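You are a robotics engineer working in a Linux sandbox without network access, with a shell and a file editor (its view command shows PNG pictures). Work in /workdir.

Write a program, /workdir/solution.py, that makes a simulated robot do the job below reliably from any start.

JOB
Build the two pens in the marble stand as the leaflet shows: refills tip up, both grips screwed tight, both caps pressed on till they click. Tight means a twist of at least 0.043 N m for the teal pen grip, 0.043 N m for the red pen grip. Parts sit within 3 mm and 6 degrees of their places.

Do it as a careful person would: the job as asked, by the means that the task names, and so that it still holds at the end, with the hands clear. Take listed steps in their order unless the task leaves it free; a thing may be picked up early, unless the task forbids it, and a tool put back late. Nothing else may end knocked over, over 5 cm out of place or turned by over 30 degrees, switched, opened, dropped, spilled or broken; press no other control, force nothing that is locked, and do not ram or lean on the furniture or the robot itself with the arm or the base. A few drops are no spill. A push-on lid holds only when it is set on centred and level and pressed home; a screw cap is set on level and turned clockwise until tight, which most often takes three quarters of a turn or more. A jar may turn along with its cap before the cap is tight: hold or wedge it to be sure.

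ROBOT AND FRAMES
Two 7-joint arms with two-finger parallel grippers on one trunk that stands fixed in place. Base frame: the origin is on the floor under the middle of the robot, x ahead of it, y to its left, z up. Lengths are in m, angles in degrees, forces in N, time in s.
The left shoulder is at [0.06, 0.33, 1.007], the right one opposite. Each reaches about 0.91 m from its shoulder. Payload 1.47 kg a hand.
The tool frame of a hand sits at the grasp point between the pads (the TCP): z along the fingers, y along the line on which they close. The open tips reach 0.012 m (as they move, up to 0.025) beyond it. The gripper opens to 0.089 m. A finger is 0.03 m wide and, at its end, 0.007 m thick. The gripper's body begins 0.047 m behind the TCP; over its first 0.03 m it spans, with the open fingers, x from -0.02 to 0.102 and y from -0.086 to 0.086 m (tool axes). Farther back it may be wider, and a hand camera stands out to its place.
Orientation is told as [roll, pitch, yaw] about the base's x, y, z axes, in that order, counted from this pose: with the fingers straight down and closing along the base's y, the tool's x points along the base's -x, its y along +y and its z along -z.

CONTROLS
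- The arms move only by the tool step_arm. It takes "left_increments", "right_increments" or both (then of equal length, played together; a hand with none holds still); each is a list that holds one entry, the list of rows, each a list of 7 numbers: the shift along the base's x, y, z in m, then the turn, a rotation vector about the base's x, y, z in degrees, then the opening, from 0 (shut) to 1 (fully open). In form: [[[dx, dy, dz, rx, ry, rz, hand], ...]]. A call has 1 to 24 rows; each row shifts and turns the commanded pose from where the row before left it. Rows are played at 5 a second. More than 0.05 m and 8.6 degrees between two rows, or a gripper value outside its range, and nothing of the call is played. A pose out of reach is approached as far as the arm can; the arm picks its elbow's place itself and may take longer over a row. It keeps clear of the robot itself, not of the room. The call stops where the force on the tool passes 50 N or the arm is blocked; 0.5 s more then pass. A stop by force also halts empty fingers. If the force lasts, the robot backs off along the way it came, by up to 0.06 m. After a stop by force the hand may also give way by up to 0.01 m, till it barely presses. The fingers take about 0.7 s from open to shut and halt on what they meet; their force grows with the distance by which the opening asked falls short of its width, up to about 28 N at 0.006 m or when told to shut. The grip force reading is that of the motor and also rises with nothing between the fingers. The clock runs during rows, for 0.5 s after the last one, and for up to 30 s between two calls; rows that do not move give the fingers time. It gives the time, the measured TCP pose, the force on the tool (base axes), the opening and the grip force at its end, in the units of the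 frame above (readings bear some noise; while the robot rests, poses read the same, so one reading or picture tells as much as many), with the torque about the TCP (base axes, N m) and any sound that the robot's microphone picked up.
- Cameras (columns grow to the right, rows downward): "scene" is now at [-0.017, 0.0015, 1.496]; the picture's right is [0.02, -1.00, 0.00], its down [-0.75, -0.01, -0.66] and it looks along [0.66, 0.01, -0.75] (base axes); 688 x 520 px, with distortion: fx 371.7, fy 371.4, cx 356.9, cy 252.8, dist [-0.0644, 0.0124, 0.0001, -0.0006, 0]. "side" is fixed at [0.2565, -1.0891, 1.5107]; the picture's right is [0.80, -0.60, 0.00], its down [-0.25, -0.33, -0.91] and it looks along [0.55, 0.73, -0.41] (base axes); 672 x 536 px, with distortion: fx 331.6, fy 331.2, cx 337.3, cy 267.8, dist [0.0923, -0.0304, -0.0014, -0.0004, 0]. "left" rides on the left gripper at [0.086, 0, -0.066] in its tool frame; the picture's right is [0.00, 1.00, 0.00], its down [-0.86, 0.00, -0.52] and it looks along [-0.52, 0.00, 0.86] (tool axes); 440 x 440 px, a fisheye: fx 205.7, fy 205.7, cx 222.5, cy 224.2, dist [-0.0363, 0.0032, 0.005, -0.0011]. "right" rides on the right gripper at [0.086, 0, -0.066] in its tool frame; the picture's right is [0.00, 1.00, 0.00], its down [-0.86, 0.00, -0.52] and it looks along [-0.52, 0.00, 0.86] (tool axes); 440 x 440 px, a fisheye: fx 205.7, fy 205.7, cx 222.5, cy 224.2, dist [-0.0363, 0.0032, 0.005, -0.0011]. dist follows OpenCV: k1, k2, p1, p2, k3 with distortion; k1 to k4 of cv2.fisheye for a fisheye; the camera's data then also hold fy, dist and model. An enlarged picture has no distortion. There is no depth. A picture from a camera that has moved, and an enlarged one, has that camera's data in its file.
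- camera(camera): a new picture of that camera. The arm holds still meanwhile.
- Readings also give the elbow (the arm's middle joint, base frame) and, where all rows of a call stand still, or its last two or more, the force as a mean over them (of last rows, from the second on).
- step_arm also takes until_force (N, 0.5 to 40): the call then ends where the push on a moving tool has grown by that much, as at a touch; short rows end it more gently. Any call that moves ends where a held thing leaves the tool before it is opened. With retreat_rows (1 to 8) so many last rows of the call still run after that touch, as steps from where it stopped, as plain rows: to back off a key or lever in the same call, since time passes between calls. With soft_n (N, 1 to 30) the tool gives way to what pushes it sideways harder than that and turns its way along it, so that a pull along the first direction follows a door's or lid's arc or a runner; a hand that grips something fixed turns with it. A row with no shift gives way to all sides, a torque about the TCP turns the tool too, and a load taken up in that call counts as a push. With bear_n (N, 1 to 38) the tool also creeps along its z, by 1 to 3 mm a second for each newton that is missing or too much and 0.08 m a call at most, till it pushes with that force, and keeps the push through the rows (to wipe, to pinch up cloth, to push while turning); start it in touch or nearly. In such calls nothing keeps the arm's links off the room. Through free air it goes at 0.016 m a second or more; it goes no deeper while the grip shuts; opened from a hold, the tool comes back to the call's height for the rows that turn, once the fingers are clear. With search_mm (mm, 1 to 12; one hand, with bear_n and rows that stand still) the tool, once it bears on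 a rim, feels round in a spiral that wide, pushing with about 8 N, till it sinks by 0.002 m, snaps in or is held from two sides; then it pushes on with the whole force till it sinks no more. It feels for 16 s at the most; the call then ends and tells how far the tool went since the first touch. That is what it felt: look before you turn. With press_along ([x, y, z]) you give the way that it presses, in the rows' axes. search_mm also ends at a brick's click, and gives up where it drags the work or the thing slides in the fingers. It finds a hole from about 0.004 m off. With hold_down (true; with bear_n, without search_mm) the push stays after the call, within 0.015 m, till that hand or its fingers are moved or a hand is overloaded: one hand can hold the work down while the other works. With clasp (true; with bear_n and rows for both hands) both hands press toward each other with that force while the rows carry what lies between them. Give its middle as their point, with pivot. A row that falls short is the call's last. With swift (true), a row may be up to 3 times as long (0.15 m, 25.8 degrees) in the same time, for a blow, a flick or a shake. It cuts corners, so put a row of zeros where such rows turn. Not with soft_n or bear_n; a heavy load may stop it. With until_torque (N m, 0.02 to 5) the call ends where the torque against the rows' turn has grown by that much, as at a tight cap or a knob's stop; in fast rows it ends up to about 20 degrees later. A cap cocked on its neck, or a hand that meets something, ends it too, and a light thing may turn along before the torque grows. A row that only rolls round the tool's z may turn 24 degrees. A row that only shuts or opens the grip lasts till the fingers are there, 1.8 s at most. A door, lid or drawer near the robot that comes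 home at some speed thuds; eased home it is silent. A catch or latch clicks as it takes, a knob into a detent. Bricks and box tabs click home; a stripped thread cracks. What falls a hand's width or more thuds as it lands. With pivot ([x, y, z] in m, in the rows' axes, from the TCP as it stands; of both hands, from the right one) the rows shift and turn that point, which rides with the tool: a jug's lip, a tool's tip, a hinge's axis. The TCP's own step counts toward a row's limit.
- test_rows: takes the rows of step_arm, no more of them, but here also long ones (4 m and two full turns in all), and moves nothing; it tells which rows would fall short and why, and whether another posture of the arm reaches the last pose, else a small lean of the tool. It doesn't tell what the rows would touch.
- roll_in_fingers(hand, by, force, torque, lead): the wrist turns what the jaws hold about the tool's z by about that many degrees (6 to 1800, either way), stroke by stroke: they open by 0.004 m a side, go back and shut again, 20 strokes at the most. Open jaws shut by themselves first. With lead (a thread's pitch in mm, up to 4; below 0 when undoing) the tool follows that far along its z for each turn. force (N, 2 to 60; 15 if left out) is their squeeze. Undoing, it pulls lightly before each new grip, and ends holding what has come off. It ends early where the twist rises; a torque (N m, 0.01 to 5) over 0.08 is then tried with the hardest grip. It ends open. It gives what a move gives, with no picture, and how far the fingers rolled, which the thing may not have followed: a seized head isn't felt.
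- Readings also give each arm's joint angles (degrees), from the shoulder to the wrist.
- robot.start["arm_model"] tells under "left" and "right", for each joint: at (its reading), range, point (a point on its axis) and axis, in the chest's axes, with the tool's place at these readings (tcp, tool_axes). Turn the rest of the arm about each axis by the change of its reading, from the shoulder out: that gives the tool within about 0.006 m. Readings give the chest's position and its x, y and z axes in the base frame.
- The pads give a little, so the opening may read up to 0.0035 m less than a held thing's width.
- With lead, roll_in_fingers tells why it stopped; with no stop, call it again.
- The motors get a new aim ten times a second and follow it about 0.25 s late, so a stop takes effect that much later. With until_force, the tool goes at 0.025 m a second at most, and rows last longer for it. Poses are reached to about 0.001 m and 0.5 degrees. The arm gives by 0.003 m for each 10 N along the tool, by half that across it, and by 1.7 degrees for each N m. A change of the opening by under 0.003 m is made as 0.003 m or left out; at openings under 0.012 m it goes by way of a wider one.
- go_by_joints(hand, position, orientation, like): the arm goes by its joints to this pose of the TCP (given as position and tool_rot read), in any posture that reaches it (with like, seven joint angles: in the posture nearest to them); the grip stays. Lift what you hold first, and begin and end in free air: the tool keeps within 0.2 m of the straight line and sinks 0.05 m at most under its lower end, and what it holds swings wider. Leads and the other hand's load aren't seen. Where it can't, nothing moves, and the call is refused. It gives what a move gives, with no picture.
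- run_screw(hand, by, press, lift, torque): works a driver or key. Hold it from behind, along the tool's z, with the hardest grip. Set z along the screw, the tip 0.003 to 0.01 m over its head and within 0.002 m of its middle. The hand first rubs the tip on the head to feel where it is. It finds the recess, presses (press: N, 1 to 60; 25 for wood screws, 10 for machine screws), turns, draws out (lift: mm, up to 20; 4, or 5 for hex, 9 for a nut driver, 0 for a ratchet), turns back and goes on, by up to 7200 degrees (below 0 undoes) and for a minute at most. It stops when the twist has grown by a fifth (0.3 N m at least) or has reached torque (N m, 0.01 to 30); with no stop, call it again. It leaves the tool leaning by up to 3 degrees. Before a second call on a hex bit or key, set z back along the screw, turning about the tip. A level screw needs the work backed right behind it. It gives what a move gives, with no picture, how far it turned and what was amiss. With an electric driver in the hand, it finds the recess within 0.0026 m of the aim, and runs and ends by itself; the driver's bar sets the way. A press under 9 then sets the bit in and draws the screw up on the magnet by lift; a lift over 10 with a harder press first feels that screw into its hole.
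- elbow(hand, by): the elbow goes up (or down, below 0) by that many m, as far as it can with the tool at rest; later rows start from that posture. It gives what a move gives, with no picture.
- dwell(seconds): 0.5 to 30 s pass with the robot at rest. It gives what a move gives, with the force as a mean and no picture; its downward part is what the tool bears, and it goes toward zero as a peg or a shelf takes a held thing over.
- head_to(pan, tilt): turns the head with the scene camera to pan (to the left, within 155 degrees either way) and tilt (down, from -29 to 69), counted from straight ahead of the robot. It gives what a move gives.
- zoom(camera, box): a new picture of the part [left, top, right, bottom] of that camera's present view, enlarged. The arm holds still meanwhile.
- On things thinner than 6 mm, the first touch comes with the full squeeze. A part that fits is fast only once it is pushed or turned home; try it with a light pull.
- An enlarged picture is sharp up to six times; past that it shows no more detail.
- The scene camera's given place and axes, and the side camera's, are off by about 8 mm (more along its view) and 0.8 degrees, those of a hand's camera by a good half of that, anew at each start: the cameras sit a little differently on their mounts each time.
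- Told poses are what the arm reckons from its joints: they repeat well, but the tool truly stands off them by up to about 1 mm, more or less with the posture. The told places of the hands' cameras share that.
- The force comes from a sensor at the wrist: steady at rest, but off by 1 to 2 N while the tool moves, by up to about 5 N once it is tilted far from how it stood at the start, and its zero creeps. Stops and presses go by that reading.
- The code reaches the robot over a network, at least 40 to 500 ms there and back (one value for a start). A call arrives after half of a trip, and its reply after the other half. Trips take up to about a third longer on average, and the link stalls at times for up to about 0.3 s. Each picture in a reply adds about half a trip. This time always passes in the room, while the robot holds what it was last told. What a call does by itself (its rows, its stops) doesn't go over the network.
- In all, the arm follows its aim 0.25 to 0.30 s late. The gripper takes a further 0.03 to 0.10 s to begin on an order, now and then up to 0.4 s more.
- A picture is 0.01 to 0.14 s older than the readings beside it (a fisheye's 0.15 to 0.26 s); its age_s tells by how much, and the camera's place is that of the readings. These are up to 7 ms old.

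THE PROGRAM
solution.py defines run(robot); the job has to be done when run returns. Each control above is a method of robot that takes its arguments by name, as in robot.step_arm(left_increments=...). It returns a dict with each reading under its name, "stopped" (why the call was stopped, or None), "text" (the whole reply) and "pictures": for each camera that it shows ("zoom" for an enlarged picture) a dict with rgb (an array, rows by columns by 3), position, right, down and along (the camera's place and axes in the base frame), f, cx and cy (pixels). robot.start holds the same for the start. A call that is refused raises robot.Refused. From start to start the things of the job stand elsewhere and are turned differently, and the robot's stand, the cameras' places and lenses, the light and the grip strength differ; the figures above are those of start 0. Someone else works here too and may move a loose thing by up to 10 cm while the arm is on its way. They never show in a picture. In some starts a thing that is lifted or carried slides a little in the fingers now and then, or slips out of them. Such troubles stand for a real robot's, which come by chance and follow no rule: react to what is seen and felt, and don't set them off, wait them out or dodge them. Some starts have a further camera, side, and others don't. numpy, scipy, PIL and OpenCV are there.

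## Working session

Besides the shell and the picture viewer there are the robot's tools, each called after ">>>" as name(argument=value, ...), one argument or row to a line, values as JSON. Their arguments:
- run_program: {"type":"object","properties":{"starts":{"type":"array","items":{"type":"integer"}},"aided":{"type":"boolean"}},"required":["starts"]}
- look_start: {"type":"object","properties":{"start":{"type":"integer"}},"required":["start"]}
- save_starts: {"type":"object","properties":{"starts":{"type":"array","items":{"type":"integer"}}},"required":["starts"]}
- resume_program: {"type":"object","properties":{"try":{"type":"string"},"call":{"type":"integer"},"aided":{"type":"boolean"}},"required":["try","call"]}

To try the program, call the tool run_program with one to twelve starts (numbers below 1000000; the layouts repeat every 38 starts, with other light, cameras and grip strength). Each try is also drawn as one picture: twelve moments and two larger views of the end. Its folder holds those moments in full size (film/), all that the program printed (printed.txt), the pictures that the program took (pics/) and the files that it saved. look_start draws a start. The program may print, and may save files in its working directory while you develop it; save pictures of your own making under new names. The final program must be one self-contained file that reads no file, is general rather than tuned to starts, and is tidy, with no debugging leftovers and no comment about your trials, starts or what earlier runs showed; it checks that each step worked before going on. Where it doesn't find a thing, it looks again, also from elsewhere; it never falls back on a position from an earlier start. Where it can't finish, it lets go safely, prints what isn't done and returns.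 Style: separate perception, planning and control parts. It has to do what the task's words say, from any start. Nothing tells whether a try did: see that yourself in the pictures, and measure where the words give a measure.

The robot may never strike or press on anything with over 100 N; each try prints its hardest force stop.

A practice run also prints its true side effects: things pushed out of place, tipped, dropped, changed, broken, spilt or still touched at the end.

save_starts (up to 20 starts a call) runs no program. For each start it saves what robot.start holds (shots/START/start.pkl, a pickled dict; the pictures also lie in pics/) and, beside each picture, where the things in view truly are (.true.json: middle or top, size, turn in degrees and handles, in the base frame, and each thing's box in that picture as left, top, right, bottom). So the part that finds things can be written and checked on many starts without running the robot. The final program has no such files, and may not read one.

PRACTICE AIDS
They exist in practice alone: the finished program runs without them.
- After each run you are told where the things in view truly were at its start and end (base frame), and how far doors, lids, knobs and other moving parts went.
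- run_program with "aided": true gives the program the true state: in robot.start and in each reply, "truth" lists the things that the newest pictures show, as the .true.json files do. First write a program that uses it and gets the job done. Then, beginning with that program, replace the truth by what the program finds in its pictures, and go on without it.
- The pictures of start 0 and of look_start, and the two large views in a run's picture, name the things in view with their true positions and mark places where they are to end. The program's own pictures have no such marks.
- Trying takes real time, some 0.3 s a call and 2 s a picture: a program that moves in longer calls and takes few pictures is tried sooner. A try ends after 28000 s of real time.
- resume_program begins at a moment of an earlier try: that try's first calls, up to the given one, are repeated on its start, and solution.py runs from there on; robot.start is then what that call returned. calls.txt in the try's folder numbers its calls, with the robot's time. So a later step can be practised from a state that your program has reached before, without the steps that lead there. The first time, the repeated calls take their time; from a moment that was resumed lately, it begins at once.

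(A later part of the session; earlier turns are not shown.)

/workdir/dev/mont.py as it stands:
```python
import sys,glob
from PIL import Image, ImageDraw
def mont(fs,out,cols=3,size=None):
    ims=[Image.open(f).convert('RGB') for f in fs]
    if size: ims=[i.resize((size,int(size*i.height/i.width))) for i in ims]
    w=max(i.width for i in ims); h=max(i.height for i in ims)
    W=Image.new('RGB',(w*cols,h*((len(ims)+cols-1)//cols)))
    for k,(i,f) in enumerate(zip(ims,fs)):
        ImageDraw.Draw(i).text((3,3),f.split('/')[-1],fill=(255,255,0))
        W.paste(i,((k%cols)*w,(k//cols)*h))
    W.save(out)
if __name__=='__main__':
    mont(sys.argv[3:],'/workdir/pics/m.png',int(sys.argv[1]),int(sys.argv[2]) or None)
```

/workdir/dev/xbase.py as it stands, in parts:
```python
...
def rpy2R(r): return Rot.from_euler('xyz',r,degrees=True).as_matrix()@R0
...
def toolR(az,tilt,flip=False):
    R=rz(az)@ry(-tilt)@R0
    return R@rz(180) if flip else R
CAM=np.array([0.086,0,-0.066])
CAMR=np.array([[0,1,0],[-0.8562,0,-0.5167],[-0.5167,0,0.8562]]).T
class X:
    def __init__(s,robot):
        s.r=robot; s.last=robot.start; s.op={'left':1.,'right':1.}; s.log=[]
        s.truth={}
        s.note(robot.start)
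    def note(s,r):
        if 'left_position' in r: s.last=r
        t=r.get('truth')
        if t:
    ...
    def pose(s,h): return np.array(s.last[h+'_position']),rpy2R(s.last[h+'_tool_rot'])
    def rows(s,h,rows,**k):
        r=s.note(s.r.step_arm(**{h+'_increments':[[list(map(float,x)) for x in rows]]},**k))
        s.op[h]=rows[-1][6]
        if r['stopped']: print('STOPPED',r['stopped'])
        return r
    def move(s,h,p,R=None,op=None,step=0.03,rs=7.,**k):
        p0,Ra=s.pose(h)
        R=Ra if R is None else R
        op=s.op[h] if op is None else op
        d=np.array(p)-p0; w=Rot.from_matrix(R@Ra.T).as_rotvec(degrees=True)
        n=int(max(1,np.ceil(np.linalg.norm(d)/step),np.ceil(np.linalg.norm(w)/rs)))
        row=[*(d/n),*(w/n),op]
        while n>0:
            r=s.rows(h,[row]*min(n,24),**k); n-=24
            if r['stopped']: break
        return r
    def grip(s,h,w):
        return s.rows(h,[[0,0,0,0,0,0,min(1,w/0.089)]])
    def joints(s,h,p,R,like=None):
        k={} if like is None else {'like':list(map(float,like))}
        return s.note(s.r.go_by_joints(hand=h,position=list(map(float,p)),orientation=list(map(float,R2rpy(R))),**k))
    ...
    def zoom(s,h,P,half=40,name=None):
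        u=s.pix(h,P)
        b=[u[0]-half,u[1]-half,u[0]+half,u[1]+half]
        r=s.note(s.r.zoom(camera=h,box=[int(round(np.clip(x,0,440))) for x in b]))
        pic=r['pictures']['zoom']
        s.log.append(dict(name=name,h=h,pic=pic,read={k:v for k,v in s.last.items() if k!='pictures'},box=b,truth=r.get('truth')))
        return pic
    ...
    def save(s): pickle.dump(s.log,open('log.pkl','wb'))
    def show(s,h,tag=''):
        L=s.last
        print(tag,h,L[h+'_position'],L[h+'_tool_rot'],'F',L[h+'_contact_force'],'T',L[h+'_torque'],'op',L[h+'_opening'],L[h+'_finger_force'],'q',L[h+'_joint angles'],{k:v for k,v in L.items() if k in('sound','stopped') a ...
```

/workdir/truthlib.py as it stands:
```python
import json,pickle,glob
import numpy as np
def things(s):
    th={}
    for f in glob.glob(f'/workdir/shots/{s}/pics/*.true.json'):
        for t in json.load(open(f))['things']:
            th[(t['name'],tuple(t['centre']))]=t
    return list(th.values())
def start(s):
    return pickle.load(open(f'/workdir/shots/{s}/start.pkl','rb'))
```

View /workdir/pics/m.png

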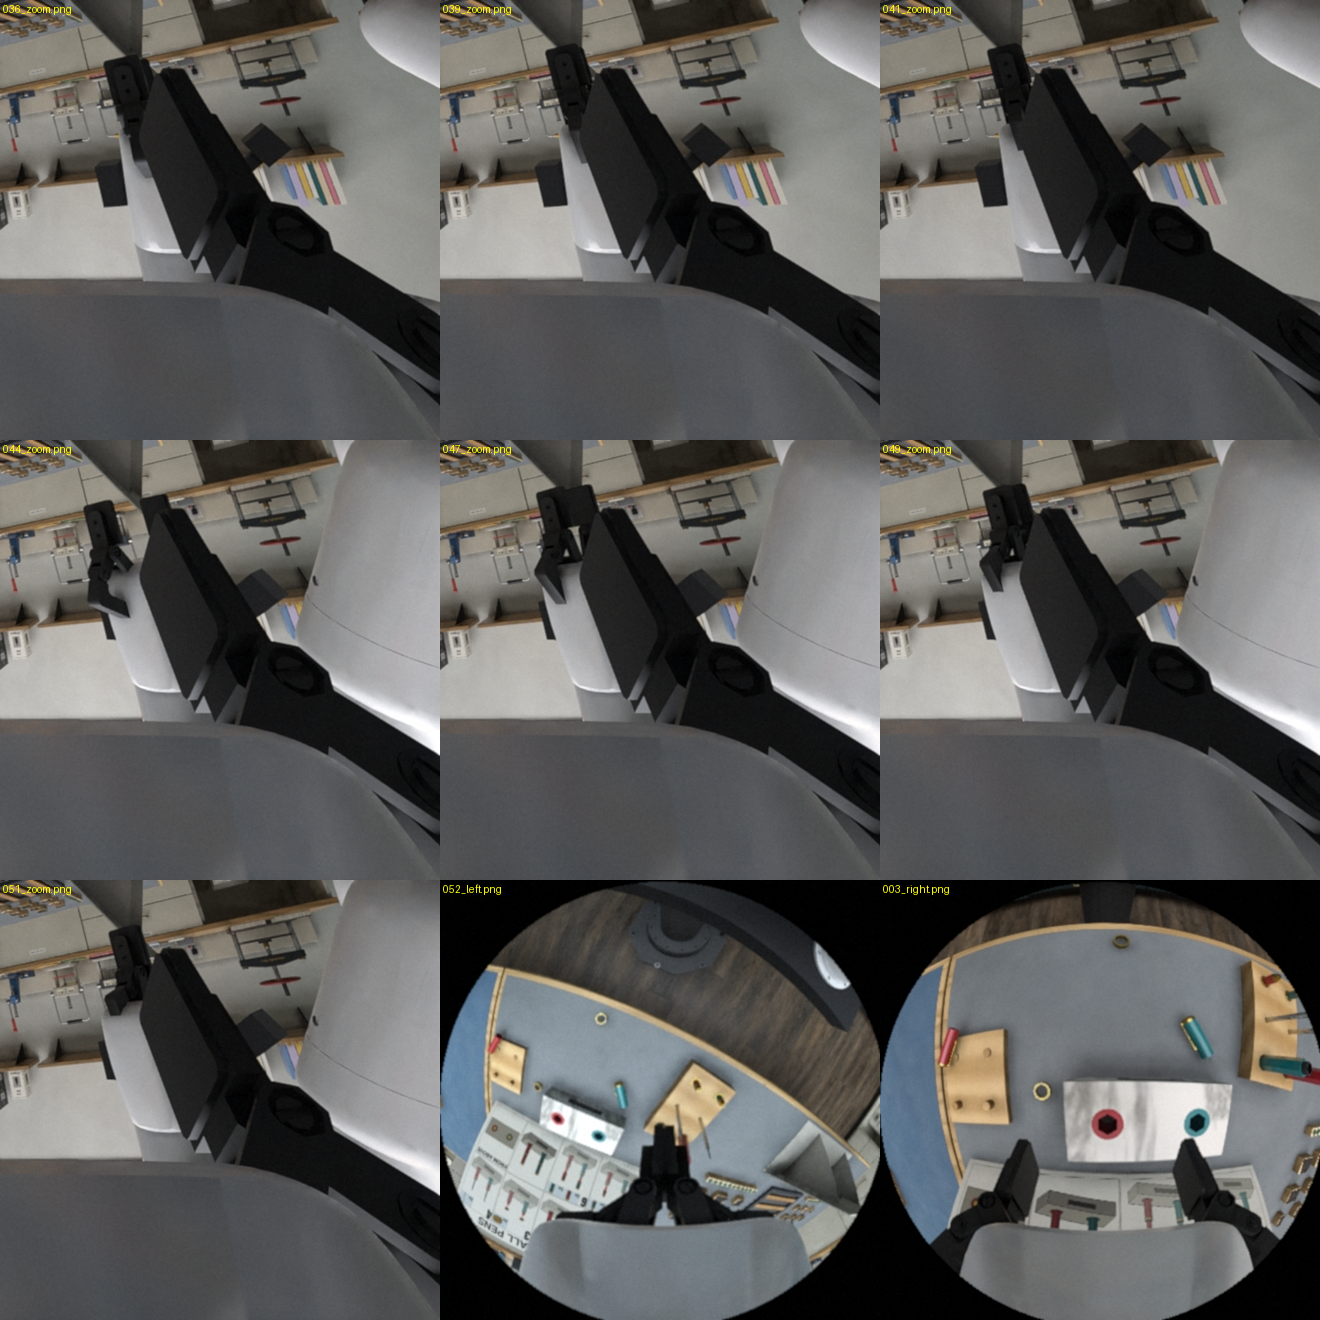

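```bash
cd /workdir
cat > dev/xkin.py <<'EOF'
class Kin:
    def __init__(s,start,h):
        m=start['arm_model'][h]
        s.at=np.array(m['at']); s.lim=np.array(m['range']); s.pt=np.array(m['point'])+start['chest position']
        s.ax=np.array(m['axis']); s.ax/=np.linalg.norm(s.ax,axis=1)[:,None]
        s.tcp=np.array(m['tcp'])+start['chest position']; s.R=np.array(m['tool_axes']).T
    def fk(s,q):
        R=np.eye(3); t=np.zeros(3); A=[];P=[]
        Rs=Rot.from_rotvec(s.ax*np.radians(q-s.at)[:,None]).as_matrix()
        for i in range(7):
            A.append(R@s.ax[i]); P.append(R@s.pt[i]+t)
            t=t+R@(s.pt[i]-Rs[i]@s.pt[i]); R=R@Rs[i]
        p=R@s.tcp+t; A=np.array(A); P=np.array(P)
        return p,R@s.R,np.vstack([np.cross(A,p-P).T,A.T]),P
    def ik(s,p,R,q0,rest=None):
        q=np.array(q0,float); rest=q.copy() if rest is None else np.array(rest,float)
        W=np.array([0.2,0,1,0,0.2,0,0.0])
        for it in range(100):
            pc,Rc,J,_=s.fk(q)
            e=np.r_[p-pc,0.3*Rot.from_matrix(R@Rc.T).as_rotvec()]; J[3:]*=0.3
            Ji=J.T@np.linalg.inv(J@J.T+1e-4*np.eye(6))
            dq=Ji@e+(np.eye(7)-Ji@J)@(0.3*W*np.radians(rest-q))*(it<70)
            dq*=min(1,0.3/max(1e-9,np.abs(dq).max()))
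            q=np.clip(q+np.degrees(dq),s.lim[:,0]+3,s.lim[:,1]-3)
        return q,np.linalg.norm(e)
EOF
cat > dev/e2.py <<'EOF'
def run(robot):
    x=X(robot)
    K={h:Kin(robot.start,h) for h in('left','right')}
    for h,p,az in(('left',[0.5,0.3,1.03],0),('right',[0.5,-0.25,1.03],0)):
        R=toolR(az,30,True)
        q,e=K[h].ik(np.array(p),R,[0,0,0,100,0,50,0]); print(h,q.round(1),e)
        r=x.joints(h,p,R,q); x.show(h); print(r['text'][:200])
    print(robot.test_rows(left_increments=[[[0.4,0,-0.1,0,0,0,1]]])['text'])
    h='left'
    for d in ([0.0002,0,0],)*5+([-0.0002,0,0],)*5+([0,0.0003,0],)*3+([0,0,-0.001],)*3+([0,0,0],)*2:
        r=x.rows(h,[[*d,0,0,0,1]]); print(d,r['left_position'],r['left_tool_rot'],r['left_contact_force'],r['left_torque'],r['clock'])
    st=np.array([0.62,0.035,0.78])
    for h,dy,az0 in (('left',0.045,-20),('right',-0.045,25)):
        P=st+[0,dy,0]
        for az,tilt,off in [(0,30,[0,0,0.07]),(0,30,[0,0,0.16]),(40,30,[0,0,0.08]),(-40,30,[0,0,0.08]),(0,60,[-0.02,0,0.09]),(0,10,[0,0,0.08]),(70,20,[0,0,0.09]),(-70,20,[0,0,0.09]),(0,30,[-0.06,0,0.1])]:
            tp=P+off; R=toolR(az0+az,tilt,True)
            x.move(h,tp,R); x.show(h); print('   err',(x.pose(h)[0]-tp).round(4),Rot.from_matrix(x.pose(h)[1]@R.T).as_rotvec(degrees=True).round(2))
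            for d2 in (0.045,-0.045): x.zoom(h,st+[0,d2,0],36,'cal %s %d'%(h,d2>0))
        x.move(h,st+[-0.0,0,0.06],toolR(az0,30,True))
        for w in (0.089,0.05,0.02):
            x.grip(h,w); p,R=x.pose(h); x.zoom(h,p+R@[0,0,0.012],100 if w>0.06 else 60 if w>0.03 else 40,'fingers')
        x.grip(h,0.089)
        x.move(h,[0.5,0.3 if h=='left' else -0.25,1.03],toolR(0,30,True))
    x.move('left',[0.5,0.1,0.95],toolR(0,0,True),op=0.03/0.089)
    x.move('right',[0.5,-0.2,0.9],toolR(90,90,True)); x.show('right');x.show('left')
    x.zoom('right',[0.5,0.1,1.02],70,'hand side')
    x.move('left',[0.5,0.1,0.95],toolR(90,0,True))
    x.zoom('right',[0.5,0.1,1.02],70,'hand front'); x.show('left')
    x.save()
EOF
cat dev/xbase.py dev/xkin.py dev/e2.py > solution.py
```

```text
(no output)
```

>>> run_program(
  starts=[12],
  aided=true,
)

```text
start 12: the program ran to its end; ended at 114 s after 98 calls; force stops 0; side effects: none; picture: runs/005_start12/film.png
truly, at the start (base frame, m): teal pen barrel middle [0.552, 0.181, 0.794], turned -96.0 degrees; brass ring middle [0.594, -0.081, 0.744], turned -162.0 degrees; pen refill middle [0.503, 0.239, 0.809], turned -96.0 degrees; red pen barrel middle [0.558, 0.233, 0.794], turned -96.0 degrees; brass ring middle [0.416, 0.007, 0.744], turned -46.0 degrees; pen refill middle [0.497, 0.187, 0.809], turned -96.0 degrees; teal pen grip middle [0.448, 0.245, 0.78], turned -96.0 degrees; teal pen cap middle [0.532, 0.09, 0.748], turned -57.0 degrees; red pen grip middle [0.443, 0.193, 0.78], turned -96.0 degrees; red pen cap middle [0.534, -0.205, 0.76], turned 62.0 degrees; marble pen stand middle [0.62, 0.035, 0.76], turned -90.0 degrees; peg board middle [0.577, -0.172, 0.752], turned -90.0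 degrees; diamond border block middle [0.66, 0.46, 0.752], turned 89.0 degrees; leaflet middle [0.496, 0.73, 0.873], turned 90.0 degrees; barrel rack middle [0.5, 0.213, 0.754], turned -96.0 degrees; letter w block middle [0.729, 0.462, 0.752], turned 87.0 degrees
truly, at the end (base frame, m): teal pen barrel middle [0.552, 0.181, 0.794], turned -96.0 degrees; brass ring middle [0.594, -0.081, 0.744], turned -162.0 degrees; pen refill middle [0.503, 0.239, 0.809], turned -96.0 degrees; red pen barrel middle [0.558, 0.233, 0.794], turned -96.0 degrees; brass ring middle [0.416, 0.007, 0.744], turned -46.0 degrees; pen refill middle [0.497, 0.187, 0.809], turned -96.0 degrees; teal pen grip middle [0.448, 0.245, 0.78], turned -96.0 degrees; teal pen cap middle [0.532, 0.09, 0.748], turned -57.0 degrees; red pen grip middle [0.443, 0.193, 0.78], turned -96.0 degrees; red pen cap middle [0.534, -0.205, 0.76], turned 62.0 degrees; peg board middle [0.577, -0.172, 0.752], turned -90.0 degrees; barrel rack middle [0.5, 0.213, 0.754], turned -96.0 degrees; marble pen stand middle [0.62, 0.035, 0.76], turned -90.0 degrees; leaflet middle [0.793, 0.002, 0.873], turned -92.0 degrees; letter w block middle [0.729, 0.384, 0.752], turned 86.0 degrees; diamond border block middle [0.66, 0.46, 0.752], turned 89.0 degrees
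 [-0.04, 0.07, -0.01] op 0.089 0.1 q [67.5, 13.7, -38.4, 132.7, 18.8, 7.3, -6.0] {}
   err [ 0.0001  0.0014 -0.0003] [ 0.05 -0.12 -0.05]
 right [0.6198, -0.0111, 0.8494] [0.5, 29.8, -154.6] F [0.0, -0.5, 0.0] T [0.05, -0.01, 0.0] op 0.089 0.0 q [18.1, 27.9, 10.5, 112.4, -29.5, 11.7, 28.3] {}
   err [-0.0002 -0.0011 -0.0006] [-0.48 -0.    0.15]
 right [0.6198, -0.0091, 0.9399] [-0.1, 30.0, -154.9] F [-0.1, -0.5, 0.0] T [0.05, -0.01, 0.0] op 0.089 0.1 q [11.9, 19.1, 19.1, 110.0, -20.0, 22.9, 19.7] {}
   err [-0.0002  0.0009 -0.0001] [0.08 0.04 0.15]
 right [0.6202, -0.0096, 0.8611] [-0.2, 30.5, -115.0] F [0.0, -0.1, 0.8] T [-0.04, 0.04, -0.01] op 0.089 0.1 q [-14.7, 37.4, 45.2, 107.8, -10.5, 21.8, -37.2] {}
   err [0.0002 0.0004 0.0011] [ 0.53 -0.05  0.1 ]
 right [0.6208, -0.01, 0.8597] [0.0, 29.9, 164.7] F [0.2, -0.6, -0.2] T [0.06, -0.02, 0.01] op 0.089 0.0 q [53.5, 31.4, -21.9, 102.9, -23.9, 30.6, 70.6] {}
   err [ 0.0008 -0.     -0.0003] [ 0.03  0.1  -0.3 ]
 right [0.5992, -0.0093, 0.8704] [0.6, 59.7, -154.4] F [-0.3, -0.4, -0.1] T [-0.01, -0.05, -0.02] op 0.089 0.1 q [87.0, 65.5, -75.3, 126.0, -32.2, -50.8, 80.1] {}
   err [-0.0008  0.0007  0.0004] [-0.4   0.14  0.08]
 right [0.6203, -0.0104, 0.8589] [-0.3, 10.3, -155.3] F [0.1, -0.2, 0.1] T [0.03, 0.02, -0.01] op 0.089 0.1 q [8.9, 35.6, 25.9, 92.2, -21.3, 46.3, 18.0] {}
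   err [ 0.0003 -0.0004 -0.0011] [ 0.39 -0.15 -0.25]
 right [0.62, -0.0108, 0.8705] [0.4, 19.9, -85.1] F [-0.2, 0.4, 0.2] T [-0.08, -0.01, -0.01] op 0.089 0.1 q [-12.5, 45.6, 49.4, 88.7, -18.4, 51.4, -59.6] {}
   err [ 0.     -0.0008  0.0005] [-0.07 -0.38 -0.24]
 right [0.6199, -0.0113, 0.8697] [0.0, 20.1, 135.0] F [0.0, -0.1, 0.1] T [0.03, -0.01, -0.01] op 0.089 0.0 q [35.8, 37.0, -0.1, 83.5, -23.4, 58.4, 92.9] {}
   err [-0.0001 -0.0013 -0.0003] [-0.07 -0.07 -0.  ]
 right [0.5606, -0.0089, 0.88] [0.4, 30.0, -154.4] F [-0.6, 0.1, -0.1] T [-0.01, -0.09, -0.03] op 0.089 0.1 q [17.7, 16.7, 13.5, 123.4, -31.5, 12.0, 33.4] {}
   err [0.0006 0.0011 0.    ] [-0.31 -0.15  0.4 ]
 right [0.5002, -0.2006, 0.8998] [-176.2, 89.5, 93.7] F [-0.6, 0.8, -0.4] T [-0.02, 0.07, -0.08] op 0.0883 0.1 q [93.5, -91.3, -103.8, 128.3, 0.1, 48.1, -103.9] {}
 left [0.5006, 0.1015, 0.9502] [0.2, -0.3, 179.8] F [0.2, 0.2, -0.1] T [-0.02, 0.04, 0.01] op 0.0301 0.1 q [84.3, 11.8, -60.7, 112.3, 12.0, 62.6, 18.4] {}
 left [0.5009, 0.0992, 0.9496] [-0.2, 0.1, -89.8] F [0.3, 0.3, -0.1] T [-0.04, 0.03, 0.0] op 0.0301 0.2 q [96.0, 21.0, -75.9, 111.4, 22.4, 65.3, 101.4] {}
```

```bash
cd /workdir; head -n 46 runs/005_start12/printed.txt | cut -c1-210; ls runs/005_start12/pics | grep zoom.png | tr '\n' ' '; Z=($(ls runs/005_start12/pics/*zoom.png)); python3 dev/mont.py 3 0 ${Z[0]} ${Z[1]} ${Z[4]} ${Z[18]} ${Z[19]} ${Z[20]} ${Z[41]} ${Z[42]} ${Z[43]}
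```

```text
left [  3.3 -27.5   1.2 144.2  -3.1  33.4   6.7] 3.1796571094468894e-16
 left [0.4999, 0.3, 1.0299] [-0.1, 30.0, 179.8] F [0.3, 0.1, 0.2] T [-0.02, 0.04, 0.01] op 0.089 0.1 q [3.1, -27.5, 1.4, 144.3, -2.9, 33.3, 6.3] {}
clock: 3.9
left_position: [0.4999, 0.3, 1.0299]
left_tool_rot: [-0.1, 30.0, 179.8]
left_contact_force: [0.3, 0.1, 0.2]
left_torque: [-0.02, 0.04, 0.01]
left_opening: 0.089
left_finger_force: 0.1
left_
right [  8.7 -25.9   3.2 142.7  -8.2  33.9  17.5] 2.8690122358094855e-16
 right [0.5003, -0.2503, 1.0298] [-0.3, 30.0, 179.6] F [0.1, -0.4, 0.0] T [0.03, -0.01, 0.01] op 0.089 0.1 q [7.6, -25.8, 4.1, 142.8, -7.2, 33.7, 17.1] {}
clock: 7.9
left_position: [0.4998, 0.3, 1.0298]
left_tool_rot: [0.0, 30.0, 179.9]
left_contact_force: [0.1, 0.2, 0.1]
left_torque: [-0.03, 0.03, 0.0]
left_opening: 0.089
left_finger_force: 0.0
left_jo
left hand would fall short: row 1 (row 1: the arm is stretched; short by 0.011 m and 0.0 degrees; no clear posture reaches the last pose from here; it does with the tool turned by [0.0, -30.0, 0.0] degrees abou
[0.0002, 0, 0] [0.4999, 0.3, 1.0297] [0.0, 30.0, 179.9] [0.1, 0.0, 0.0] [-0.02, 0.02, 0.01] 8.8
[0.0002, 0, 0] [0.4999, 0.3, 1.0297] [0.0, 30.0, 179.9] [0.1, 0.1, 0.1] [-0.02, 0.03, 0.01] 9.7
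[0.0002, 0, 0] [0.5009, 0.3003, 1.0297] [0.0, 30.0, 179.9] [0.2, 0.0, 0.0] [-0.01, 0.03, 0.02] 10.6
[0.0002, 0, 0] [0.5009, 0.3003, 1.0299] [0.0, 30.0, 179.9] [0.2, 0.0, 0.1] [-0.01, 0.03, 0.01] 11.4
[0.0002, 0, 0] [0.5009, 0.3003, 1.0298] [0.0, 30.0, 179.9] [0.2, 0.1, 0.1] [-0.02, 0.04, 0.01] 12.3
[-0.0002, 0, 0] [0.5009, 0.3003, 1.0298] [0.0, 30.0, 179.9] [0.2, -0.1, 0.1] [0.0, 0.03, 0.02] 13.1
[-0.0002, 0, 0] [0.5009, 0.3003, 1.0298] [0.0, 30.0, 179.9] [0.2, 0.1, 0.1] [-0.02, 0.04, 0.01] 14.0
[-0.0002, 0, 0] [0.5009, 0.3003, 1.0298] [0.0, 30.0, 179.9] [0.3, 0.1, 0.0] [-0.02, 0.05, 0.01] 14.8
[-0.0002, 0, 0] [0.4997, 0.3, 1.03] [0.0, 30.0, 179.9] [0.3, 0.0, 0.1] [-0.01, 0.05, 0.02] 15.7
[-0.0002, 0, 0] [0.4998, 0.3, 1.0299] [0.0, 30.0, 179.9] [0.3, 0.0, 0.1] [-0.01, 0.05, 0.02] 16.6
[0, 0.0003, 0] [0.4997, 0.3, 1.0299] [0.0, 30.0, 179.9] [0.3, 0.1, 0.0] [-0.01, 0.04, 0.02] 17.4
[0, 0.0003, 0] [0.4997, 0.3, 1.0299] [0.0, 30.0, 179.9] [0.4, 0.0, 0.1] [-0.01, 0.05, 0.02] 18.3
[0, 0.0003, 0] [0.5, 0.3009, 1.0296] [0.0, 30.0, 179.9] [0.2, -0.1, 0.2] [0.0, 0.04, 0.02] 19.1
[0, 0, -0.001] [0.4998, 0.3011, 1.0288] [0.0, 30.0, 179.9] [0.2, 0.0, 0.1] [-0.01, 0.03, 0.02] 20.0
[0, 0, -0.001] [0.4997, 0.3012, 1.0276] [0.0, 30.0, 179.9] [0.2, -0.1, 0.1] [0.01, 0.03, 0.03] 20.8
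[0, 0, -0.001] [0.4997, 0.301, 1.0267] [0.0, 30.0, 179.9] [0.3, 0.0, -0.1] [-0.01, 0.03, 0.02] 21.7
[0, 0, 0] [0.4997, 0.301, 1.0267] [0.0, 30.0, 179.9] [0.2, -0.1, 0.2] [0.0, 0.03, 0.02] 22.6
[0, 0, 0] [0.4997, 0.3009, 1.0267] [0.0, 30.0, 179.9] [0.3, 0.0, 0.1] [-0.01, 0.04, 0.02] 23.4
 left [0.6204, 0.0796, 0.8499] [-0.2, 29.8, 160.0] F [0.4, -0.3, -0.1] T [0.03, 0.02, 0.02] op 0.089 0.0 q [14.9, 23.0, 7.3, 120.1, -26.0, 8.1, 25.8] {}
   err [ 0.0004 -0.0004 -0.0001] [0.23 0.13 0.1 ]
 left [0.6192, 0.0798, 0.9393] [0.4, 30.2, 160.2] F [0.3, 0.2, 0.1] T [-0.04, 0.02, -0.01] op 0.089 0.1 q [7.7, 13.0, 16.7, 118.4, -14.9, 19.5, 15.8] {}
   err [-0.0008 -0.0002 -0.0007] [-0.39 -0.07 -0.  ]
 left [0.6203, 0.0801, 0.8618] [0.1, 29.9, -159.9] F [0.4, 0.1, 0.3] T [-0.02, 0.05, 0.03] op 0.089 0.0 q [32.0, 24.2, -3.8, 110.0, -41.2, 32.0, 81.7] {}
   err [0.0003 0.0001 0.0018] [-0.12  0.06  0.05]
 left [0.6195, 0.079, 0.8587] [-0.2, 30.3, 119.9] F [0.0, -0.4, 0.0] T [0.02, 0.01, -0.02] op 0.089 0.1 q [-31.3, 37.9, 54.6, 115.0, -22.9, 20.3, -29.0] {}
027_zoom.png 028_zoom.png 030_zoom.png 031_zoom.png 034_zoom.png 035_zoom.png 038_zoom.png 039_zoom.png 041_zoom.png 042_zoom.png 045_zoom.png 046_zoom.png 048_zoom.png 049_zoom.png 052_zoom.png 053_zoom.png 055_zoom.png 056_zoom.png 060_zoom.png 062_zoom.png 064_zoom.png 069_zoom.png 070_zoom.png 073_zoom.png 074_zoom.png 076_zoom.png 077_zoom.png 080_zoom.png 081_zoom.png 083_zoom.png 084_zoom.png 087_zoom.png 088_zoom.png 090_zoom.png 091_zoom.png 094_zoom.png 095_zoom.png 097_zoom.png 098_zoom.png 102_zoom.png 104_zoom.png 106_zoom.png 113_zoom.png 116_zoom.png 
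```

View /workdir/pics/m.png

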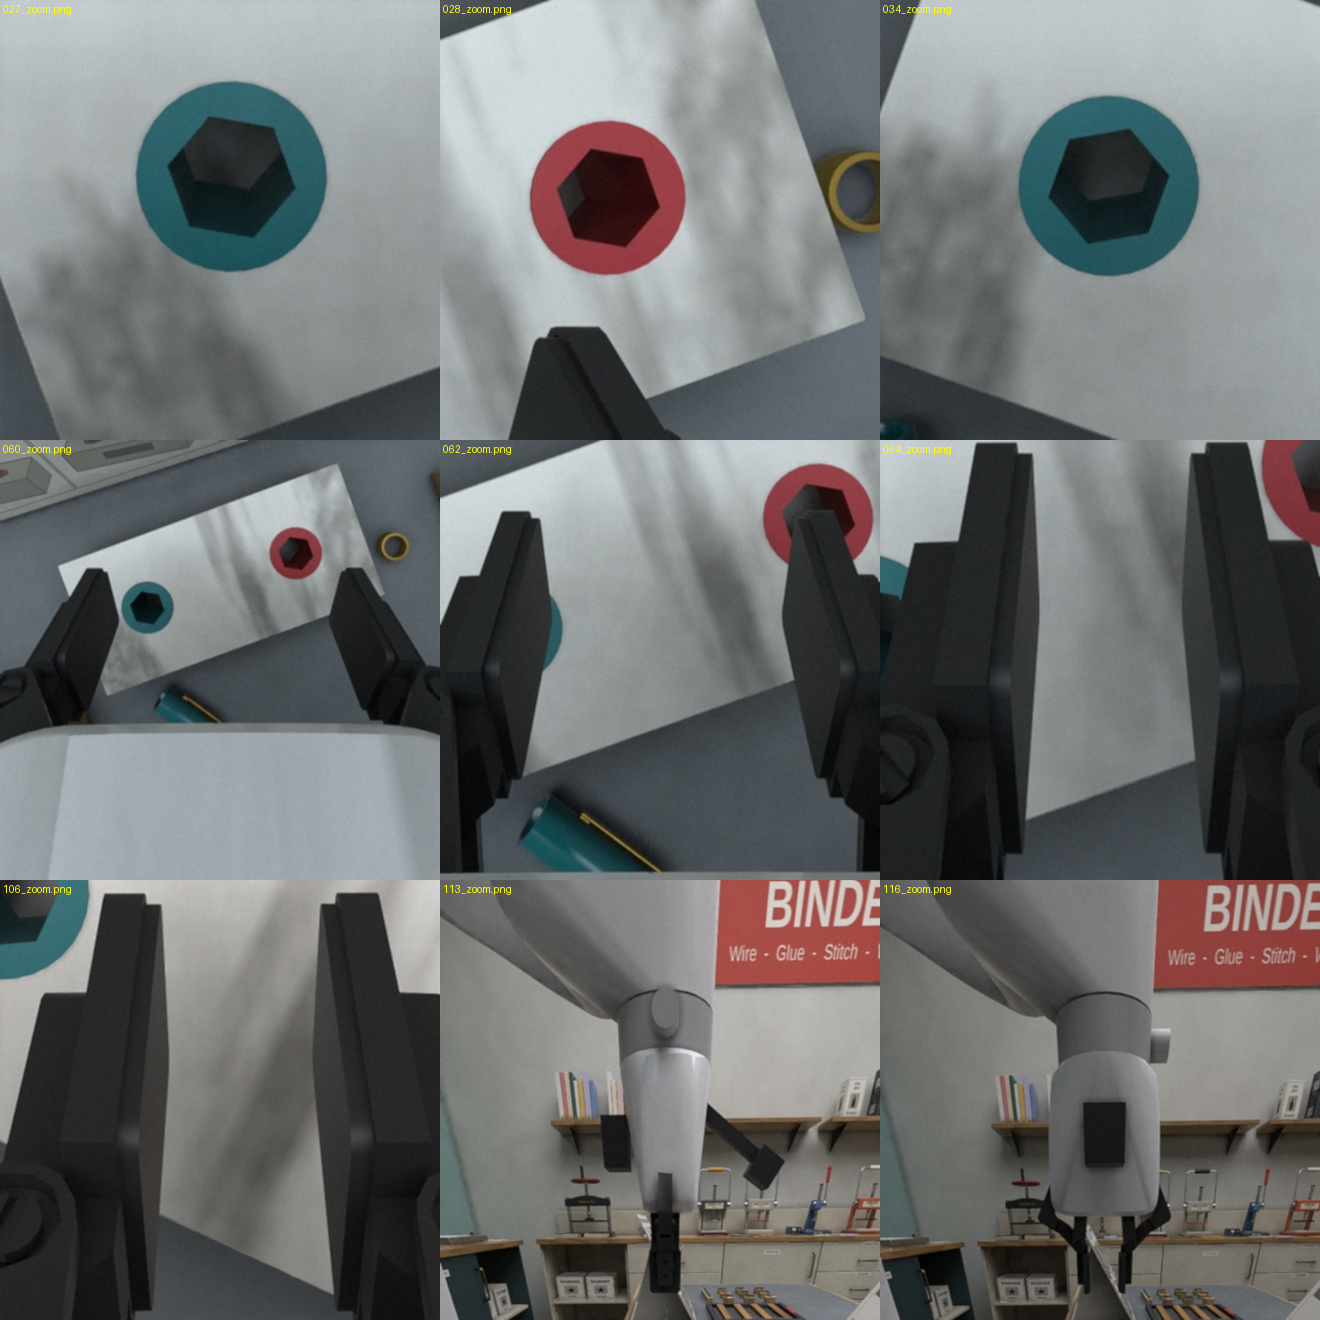

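```bash
cd /workdir
cat > dev/a1.py <<'EOF'
import sys; sys.path.insert(0,'/workdir/dev')
from xbase import *
from scipy.optimize import least_squares
L=pickle.load(open('/workdir/runs/005_start12/log.pkl','rb'))
for h in ('left','right'):
    obs=[]
    for e in L:
        if not e['name'].startswith('cal '+h): continue
        pic=e['pic']; im=pic['rgb'].astype(float); teal=e['name'][-1]=='1'
        s=(im[...,1]+im[...,2])/2-im[...,0]
        s=cv2.GaussianBlur(s if teal else -s,(0,0),1)
        thr=np.percentile(s,97)*0.5
        cs,_=cv2.findContours((s>thr).astype(np.uint8),cv2.RETR_EXTERNAL,cv2.CHAIN_APPROX_NONE)
        c=max(cs,key=cv2.contourArea)[:,0].astype(float)
        el=cv2.fitEllipse(c.astype(np.float32))
        if abs(np.pi*el[1][0]*el[1][1]/4/cv2.contourArea(c.astype(np.float32))-1)>0.01: continue
        Rc=np.array([pic['right'],pic['down'],pic['along']]).T
        p=np.array(e['read'][h+'_position']); R=rpy2R(e['read'][h+'_tool_rot'])
        obs.append((teal,c[::6],pic,Rc,p,R))
        #print((R.T@(pic['position']-p)).round(4),Rot.from_matrix(CAMR.T@R.T@Rc).as_rotvec(degrees=True).round(2))
    for mode in ('picpose','toolpose'):
        def res(v,out=False):
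            o=[];m=[]
            for teal,c,pic,Rc,p,R in obs:
                if mode=='toolpose': C=p+R@CAM; Rc=R@CAMR
                else: C=pic['position']
                C=C+Rc@v[:3]; Rr=Rc@Rot.from_rotvec(v[3:6]).as_matrix()
                d=np.c_[(c[:,0]-pic['cx'])/pic['f'],(c[:,1]-pic['cy'])/pic['f'],np.ones(len(c))]@Rr.T
                P=C+d*((v[10]-C[2])/d[:,2])[:,None]
                q=P[:,:2]-(v[6:8] if teal else v[8:10]); r=np.linalg.norm(q,axis=1)
                o.append(r-v[11])
                a=np.linalg.lstsq(np.c_[q/r[:,None],np.ones(len(r))],r-v[11],rcond=None)[0]; m.append(a*1000)
            return np.array(m) if out else np.concatenate(o)
        s=least_squares(res,[0,0,0,0,0,0,.62,.08,.62,-.01,.78,.015],x_scale=0.001)
        v=s.x; print(h,mode,len(obs),'t',(CAMR@v[:3]*1000).round(2),'r',np.degrees(v[3:6]).round(2),v[6:].round(5),'rms',np.sqrt(np.mean(s.fun**2))*1000)
        if mode=='picpose': print(res(v,True).round(2).T)
EOF
python3 dev/a1.py
```

```text
left picpose 16 t [ 4.45 -1.74 -9.91] r [-0.21  0.25  0.15] [ 0.62007  0.07978  0.61987 -0.01001  0.78062  0.01479] rms 0.37950167086790604
[[-0.56  0.21 -0.06 -0.28 -0.14  0.26 -0.05  0.33 -0.17  0.18 -0.11  0.06
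   0.47 -0.04  0.02 -0.15]
 [-0.11  0.23 -0.4  -0.03  0.15  0.7  -0.32 -0.23 -1.29  0.32  0.46  0.18
   0.42 -0.22  0.19 -0.08]
 [ 0.02  0.03  0.06 -0.01 -0.04 -0.01 -0.05  0.02 -0.05 -0.02 -0.02  0.05
   0.06 -0.1   0.   -0.07]]
left toolpose 16 t [  3.25  -1.5  -10.74] r [0.11 0.31 0.91] [ 0.62002  0.07981  0.6185  -0.00993  0.78159  0.01476] rms 0.30149791823513483
right picpose 16 t [ 3.06 -1.49 -9.  ] r [ 0.21 -0.36  0.36] [ 0.61945  0.07982  0.61912 -0.00936  0.7811   0.01479] rms 0.4419095040931519
[[-0.21  0.02  0.08  0.21 -0.32  0.16  0.04 -0.01  0.08 -0.04  0.06 -0.27
   0.26  0.17  0.89 -0.99]
 [ 0.22 -0.04  0.35 -0.2   0.52 -0.09  0.05 -0.11 -0.34  0.02 -0.47  0.28
  -0.19  0.18 -1.38  1.11]
 [-0.03  0.03 -0.05  0.02 -0.02  0.05  0.02 -0.1  -0.03 -0.06  0.06 -0.08
  -0.    0.04 -0.1  -0.01]]
right toolpose 16 t [  4.4   -0.99 -10.01] r [ 0.19 -0.47  0.73] [ 0.62052  0.08046  0.61974 -0.01016  0.77968  0.01498] rms 0.36885232884464314
```

```bash
cd /workdir && python3 - <<'EOF'
s=open('dev/xbase.py').read()
s=s.replace("        s.note(robot.start)\n","        s.note(robot.start)\n        s.cmd={h:s.pose(h) for h in('left','right')}\n        s.op={h:min(1,s.last[h+'_opening']/0.089) for h in('left','right')}\n")
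s=s.replace("""        if r['stopped']: print('STOPPED',r['stopped'])
""","""        p,R=s.cmd[h]
        for x in rows:
            p=p+x[:3]; R=Rot.from_rotvec(x[3:6],degrees=True).as_matrix()@R
        s.cmd[h]=(p,R)
        if r['stopped']: print('STOPPED',r['stopped']); s.cmd[h]=s.pose(h)
""")
s=s.replace("p0,Ra=s.pose(h)","p0,Ra=s.cmd[h]")
s=s.replace("        k={} if like is None","        s.cmd[h]=(np.array(p,float),R)\n        k={} if like is None")
s+='''    def err(s,h):
        p,R=s.pose(h); return ((p-s.cmd[h][0])*1000).round(1),Rot.from_matrix(R@s.cmd[h][1].T).as_rotvec(degrees=True).round(1)
    def still(s,h,n=1,**k): return s.rows(h,[[0,0,0,0,0,0,s.op[h]]]*n,**k)
'''
open('dev/xbase.py','w').write(s)
EOF
cat > dev/e3.py <<'EOF'
def run(robot):
    x=X(robot)
    K={h:Kin(robot.start,h) for h in('left','right')}
    h='left'; p=[0.5,0.3,1.03]
    R=toolR(0,30,True)
    q,e=K[h].ik(np.array(p),R,[0,0,0,100,0,50,0])
    x.joints(h,p,R,q)
    x.move('right',[0.4,-0.3,1.05])
    P=np.array([0.62,0.08,0.78]); R=toolR(0,30,True); base=P+[0,0,0.07]
    rng=np.random.default_rng(0)
    x.move(h,base,R); print(*x.err(h)); x.zoom(h,P,36,'a')
    x.still(h,2); print(*x.err(h)); x.zoom(h,P,36,'a')
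    for size,n in ((0.03,1),(0.003,1),(0.003,4),(0.0015,1),(0.001,1),(0.0007,1),(0.0004,1)):
        print('size',size,n)
        for i in range(6):
            d=rng.normal(size=3); d*=size/np.linalg.norm(d)
            if size>0.01: d=(base+d/2)-x.cmd[h][0]
            x.rows(h,[[*(d/n),0,0,0,1]]*n); e1=x.err(h)
            x.still(h,1); print((d*1000).round(1),*e1,'|',*x.err(h))
            if size in(0.001,0.0004,0.03): x.zoom(h,P,36,'s%g'%size)
    print('descend')
    for i in range(10):
        x.rows(h,[[0,0,-0.001,0,0,0,1]]*2); print(*x.err(h)); x.zoom(h,P,36,'d')
    x.save()
EOF
cat dev/xbase.py dev/xkin.py dev/e3.py > solution.py
```

```text
(no output)
```

>>> run_program(
  starts=[30],
)

```text
start 30: the program ran to its end; ended at 119 s after 128 calls; force stops 0; side effects: none; picture: runs/006_start30/film.png
truly, at the start (base frame, m): teal pen barrel middle [0.63, 0.249, 0.794], turned -56.0 degrees; brass ring middle [0.474, 0.035, 0.744], turned -120.0 degrees; pen refill middle [0.555, 0.261, 0.809], turned -56.0 degrees; red pen barrel middle [0.601, 0.292, 0.794], turned -56.0 degrees; brass ring middle [0.407, 0.028, 0.744], turned 92.0 degrees; pen refill middle [0.585, 0.218, 0.809], turned -56.0 degrees; teal pen grip middle [0.51, 0.23, 0.78], turned -56.0 degrees; teal pen cap middle [0.683, -0.202, 0.748], turned 41.0 degrees; red pen grip middle [0.539, 0.187, 0.78], turned -56.0 degrees; red pen cap middle [0.57, -0.075, 0.748], turned 35.0 degrees; marble pen stand middle [0.62, 0.035, 0.76], turned -90.0 degrees; peg board middle [0.57, -0.15, 0.752], turned -90.0 degrees; barrel rack middle [0.57, 0.24, 0.754], turned -56.0 degrees; diamond border block middle [0.66, 0.46, 0.752], turned 89.0 degrees;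 letter w block middle [0.729, 0.384, 0.752], turned 86.0 degrees; letter w block middle [0.729, 0.462, 0.752], turned 87.0 degrees
truly, at the end (base frame, m): teal pen barrel middle [0.63, 0.249, 0.794], turned -56.0 degrees; brass ring middle [0.474, 0.035, 0.744], turned -120.0 degrees; pen refill middle [0.555, 0.261, 0.809], turned -56.0 degrees; red pen barrel middle [0.601, 0.292, 0.794], turned -56.0 degrees; brass ring middle [0.407, 0.028, 0.744], turned 92.0 degrees; pen refill middle [0.585, 0.218, 0.809], turned -56.0 degrees; teal pen grip middle [0.51, 0.23, 0.78], turned -56.0 degrees; teal pen cap middle [0.683, -0.202, 0.748], turned 41.0 degrees; red pen grip middle [0.539, 0.187, 0.78], turned -56.0 degrees; red pen cap middle [0.57, -0.075, 0.748], turned 35.0 degrees; marble pen stand middle [0.62, 0.035, 0.76], turned -90.0 degrees; leaflet middle [0.794, 0.13, 0.873], turned -91.0 degrees; barrel rack middle [0.57, 0.24, 0.754], turned -56.0 degrees; peg board middle [0.57, -0.15, 0.752], turned -90.0 degrees; letter w block middle [0.729, 0.384, 0.752], turned 86.0 degrees; letter m block middle [0.802, 0.384, 0.752], turned 87.0 degrees
.3] [ 0.  -0.1  0.1]
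size 0.0015 1
[-1.4  0.4  0.5] [-0.4 -0.3  0.5] [ 0.  -0.1  0.1] | [-0.3 -0.2  0.3] [ 0.  -0.1  0.1]
[ 0.7 -1.2 -0.7] [-0.3 -0.1 -0.5] [ 0.  -0.1  0.1] | [-0.3  0.  -0.3] [ 0.  -0.1  0.1]
[-0.3 -0.8  1.2] [-0.6  0.2 -0.3] [ 0.  -0.1  0.1] | [-0.6  0.2 -0.4] [ 0.  -0.1  0.1]
[-1.1  0.8 -0.6] [-0.4  0.2  0.1] [ 0.  -0.1  0.1] | [-0.4  0.1  0.1] [ 0.  -0.1  0.1]
[1.1 0.9 0.4] [-0.6 -0.1 -0.2] [ 0.  -0.1  0.1] | [-0.7 -0.1 -0.3] [ 0.  -0.1  0.1]
[-1.4  0.   0.4] [-0.8 -0.2 -0.9] [ 0.  -0.1  0.1] | [-0.6 -0.2 -0.7] [ 0.  -0.1  0.1]
size 0.001 1
[ 0.5 -0.3  0.8] [-0.1 -0.8 -0.2] [ 0.  -0.1  0.1] | [-0.2 -0.8 -0.3] [ 0.  -0.1  0.1]
[-0.8 -0.4  0.5] [ 0.  -0.9  0.2] [ 0.  -0.1  0.1] | [-0.1 -1.   0.1] [ 0.  -0.1  0.1]
[0.  1.  0.1] [-0.5 -0.6 -0.3] [ 0.  -0.1  0.1] | [-0.5 -0.7 -0.2] [ 0.  -0.1  0.1]
[-0.5 -0.3 -0.8] [ 0.3 -0.4 -0.3] [ 0.  -0.1  0.1] | [ 0.3 -0.3 -0.3] [ 0.  -0.1  0.1]
[-0.8  0.4  0.4] [-0.5 -1.  -0.7] [ 0.  -0.1  0.1] | [-0.3 -0.9 -0.6] [ 0.  -0.1  0.1]
[ 0.6 -0.3  0.7] [-0.6  0.3 -0.2] [ 0.  -0.1  0.1] | [-0.6  0.2 -0.3] [ 0.  -0.1  0.1]
size 0.0007 1
[-0.1  0.7 -0.2] [-0.5 -0.4  0. ] [ 0.  -0.1  0.1] | [-0.5 -0.4 -0.1] [ 0.  -0.1  0.1]
[-0.4  0.1  0.6] [-0.1 -0.6 -0.6] [ 0.  -0.1  0.1] | [-0.1 -0.6 -0.6] [ 0.  -0.1  0.1]
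[ 0.1 -0.3 -0.6] [-0.1 -0.3  0. ] [ 0.  -0.1  0.1] | [-0.1 -0.3  0. ] [ 0.  -0.1  0.1]
[-0.5  0.2  0.4] [-0.8 -0.7 -0.7] [ 0.  -0.1  0.1] | [-0.7 -0.6 -0.7] [ 0.  -0.1  0.1]
[-0.1 -0.5  0.4] [ 0.3 -0.9  0.1] [ 0.  -0.1  0.1] | [ 0.2 -0.9 -0. ] [ 0.  -0.1  0.1]
[-0.6 -0.3  0.3] [-0.9 -0.7 -0.3] [ 0.  -0.1  0.1] | [-0.9 -0.6 -0.3] [ 0.  -0.1  0.1]
size 0.0004 1
[-0.4  0.1 -0.1] [-0.6 -0.7 -0.2] [ 0.  -0.1  0.1] | [-0.6 -0.7 -0.2] [ 0.  -0.1  0.1]
[ 0.2 -0.1  0.3] [-0.7 -0.6 -0.5] [ 0.  -0.1  0.1] | [-0.7 -0.6 -0.5] [ 0.  -0.1  0.1]
[ 0.2 -0.2  0.3] [-0.9 -0.4 -0.8] [ 0.  -0.1  0.1] | [-0.9 -0.4 -0.8] [ 0.  -0.1  0.1]
[0.2 0.2 0.3] [-0.3 -1.1 -0. ] [ 0.1 -0.1  0.2] | [-0.3 -1.  -0. ] [ 0.  -0.1  0.1]
[0.3 0.3 0. ] [ 0.4 -0.6 -0.1] [ 0.  -0.1  0.1] | [ 0.3 -0.7 -0.1] [ 0.  -0.1  0.1]
[-0.4 -0.  -0.2] [-0.2  0.1  0. ] [ 0.  -0.1  0.1] | [-0.3  0.  -0.1] [ 0.  -0.1  0.1]
descend
[-0.2 -0.2 -0.4] [ 0.  -0.1  0.1]
[-0.3  0.1 -0.2] [ 0.  -0.1  0.1]
[-0.3 -0.1 -0.2] [ 0.  -0.1  0.1]
[ 0.  -0.3 -0.6] [ 0.  -0.1  0.1]
[ 0.  -0.2 -0.8] [ 0.  -0.1  0.1]
[ 0.1 -0.1 -0.7] [ 0.  -0.1  0.1]
[-0.3 -0.3 -0.9] [ 0.1 -0.1  0.2]
[-0.1 -0.5 -0.8] [ 0.1 -0.1  0.2]
[-0.2 -0.1 -0.9] [ 0.  -0.1  0.1]
[-0.3 -0.4 -0.7] [ 0.  -0.1  0.1]
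```

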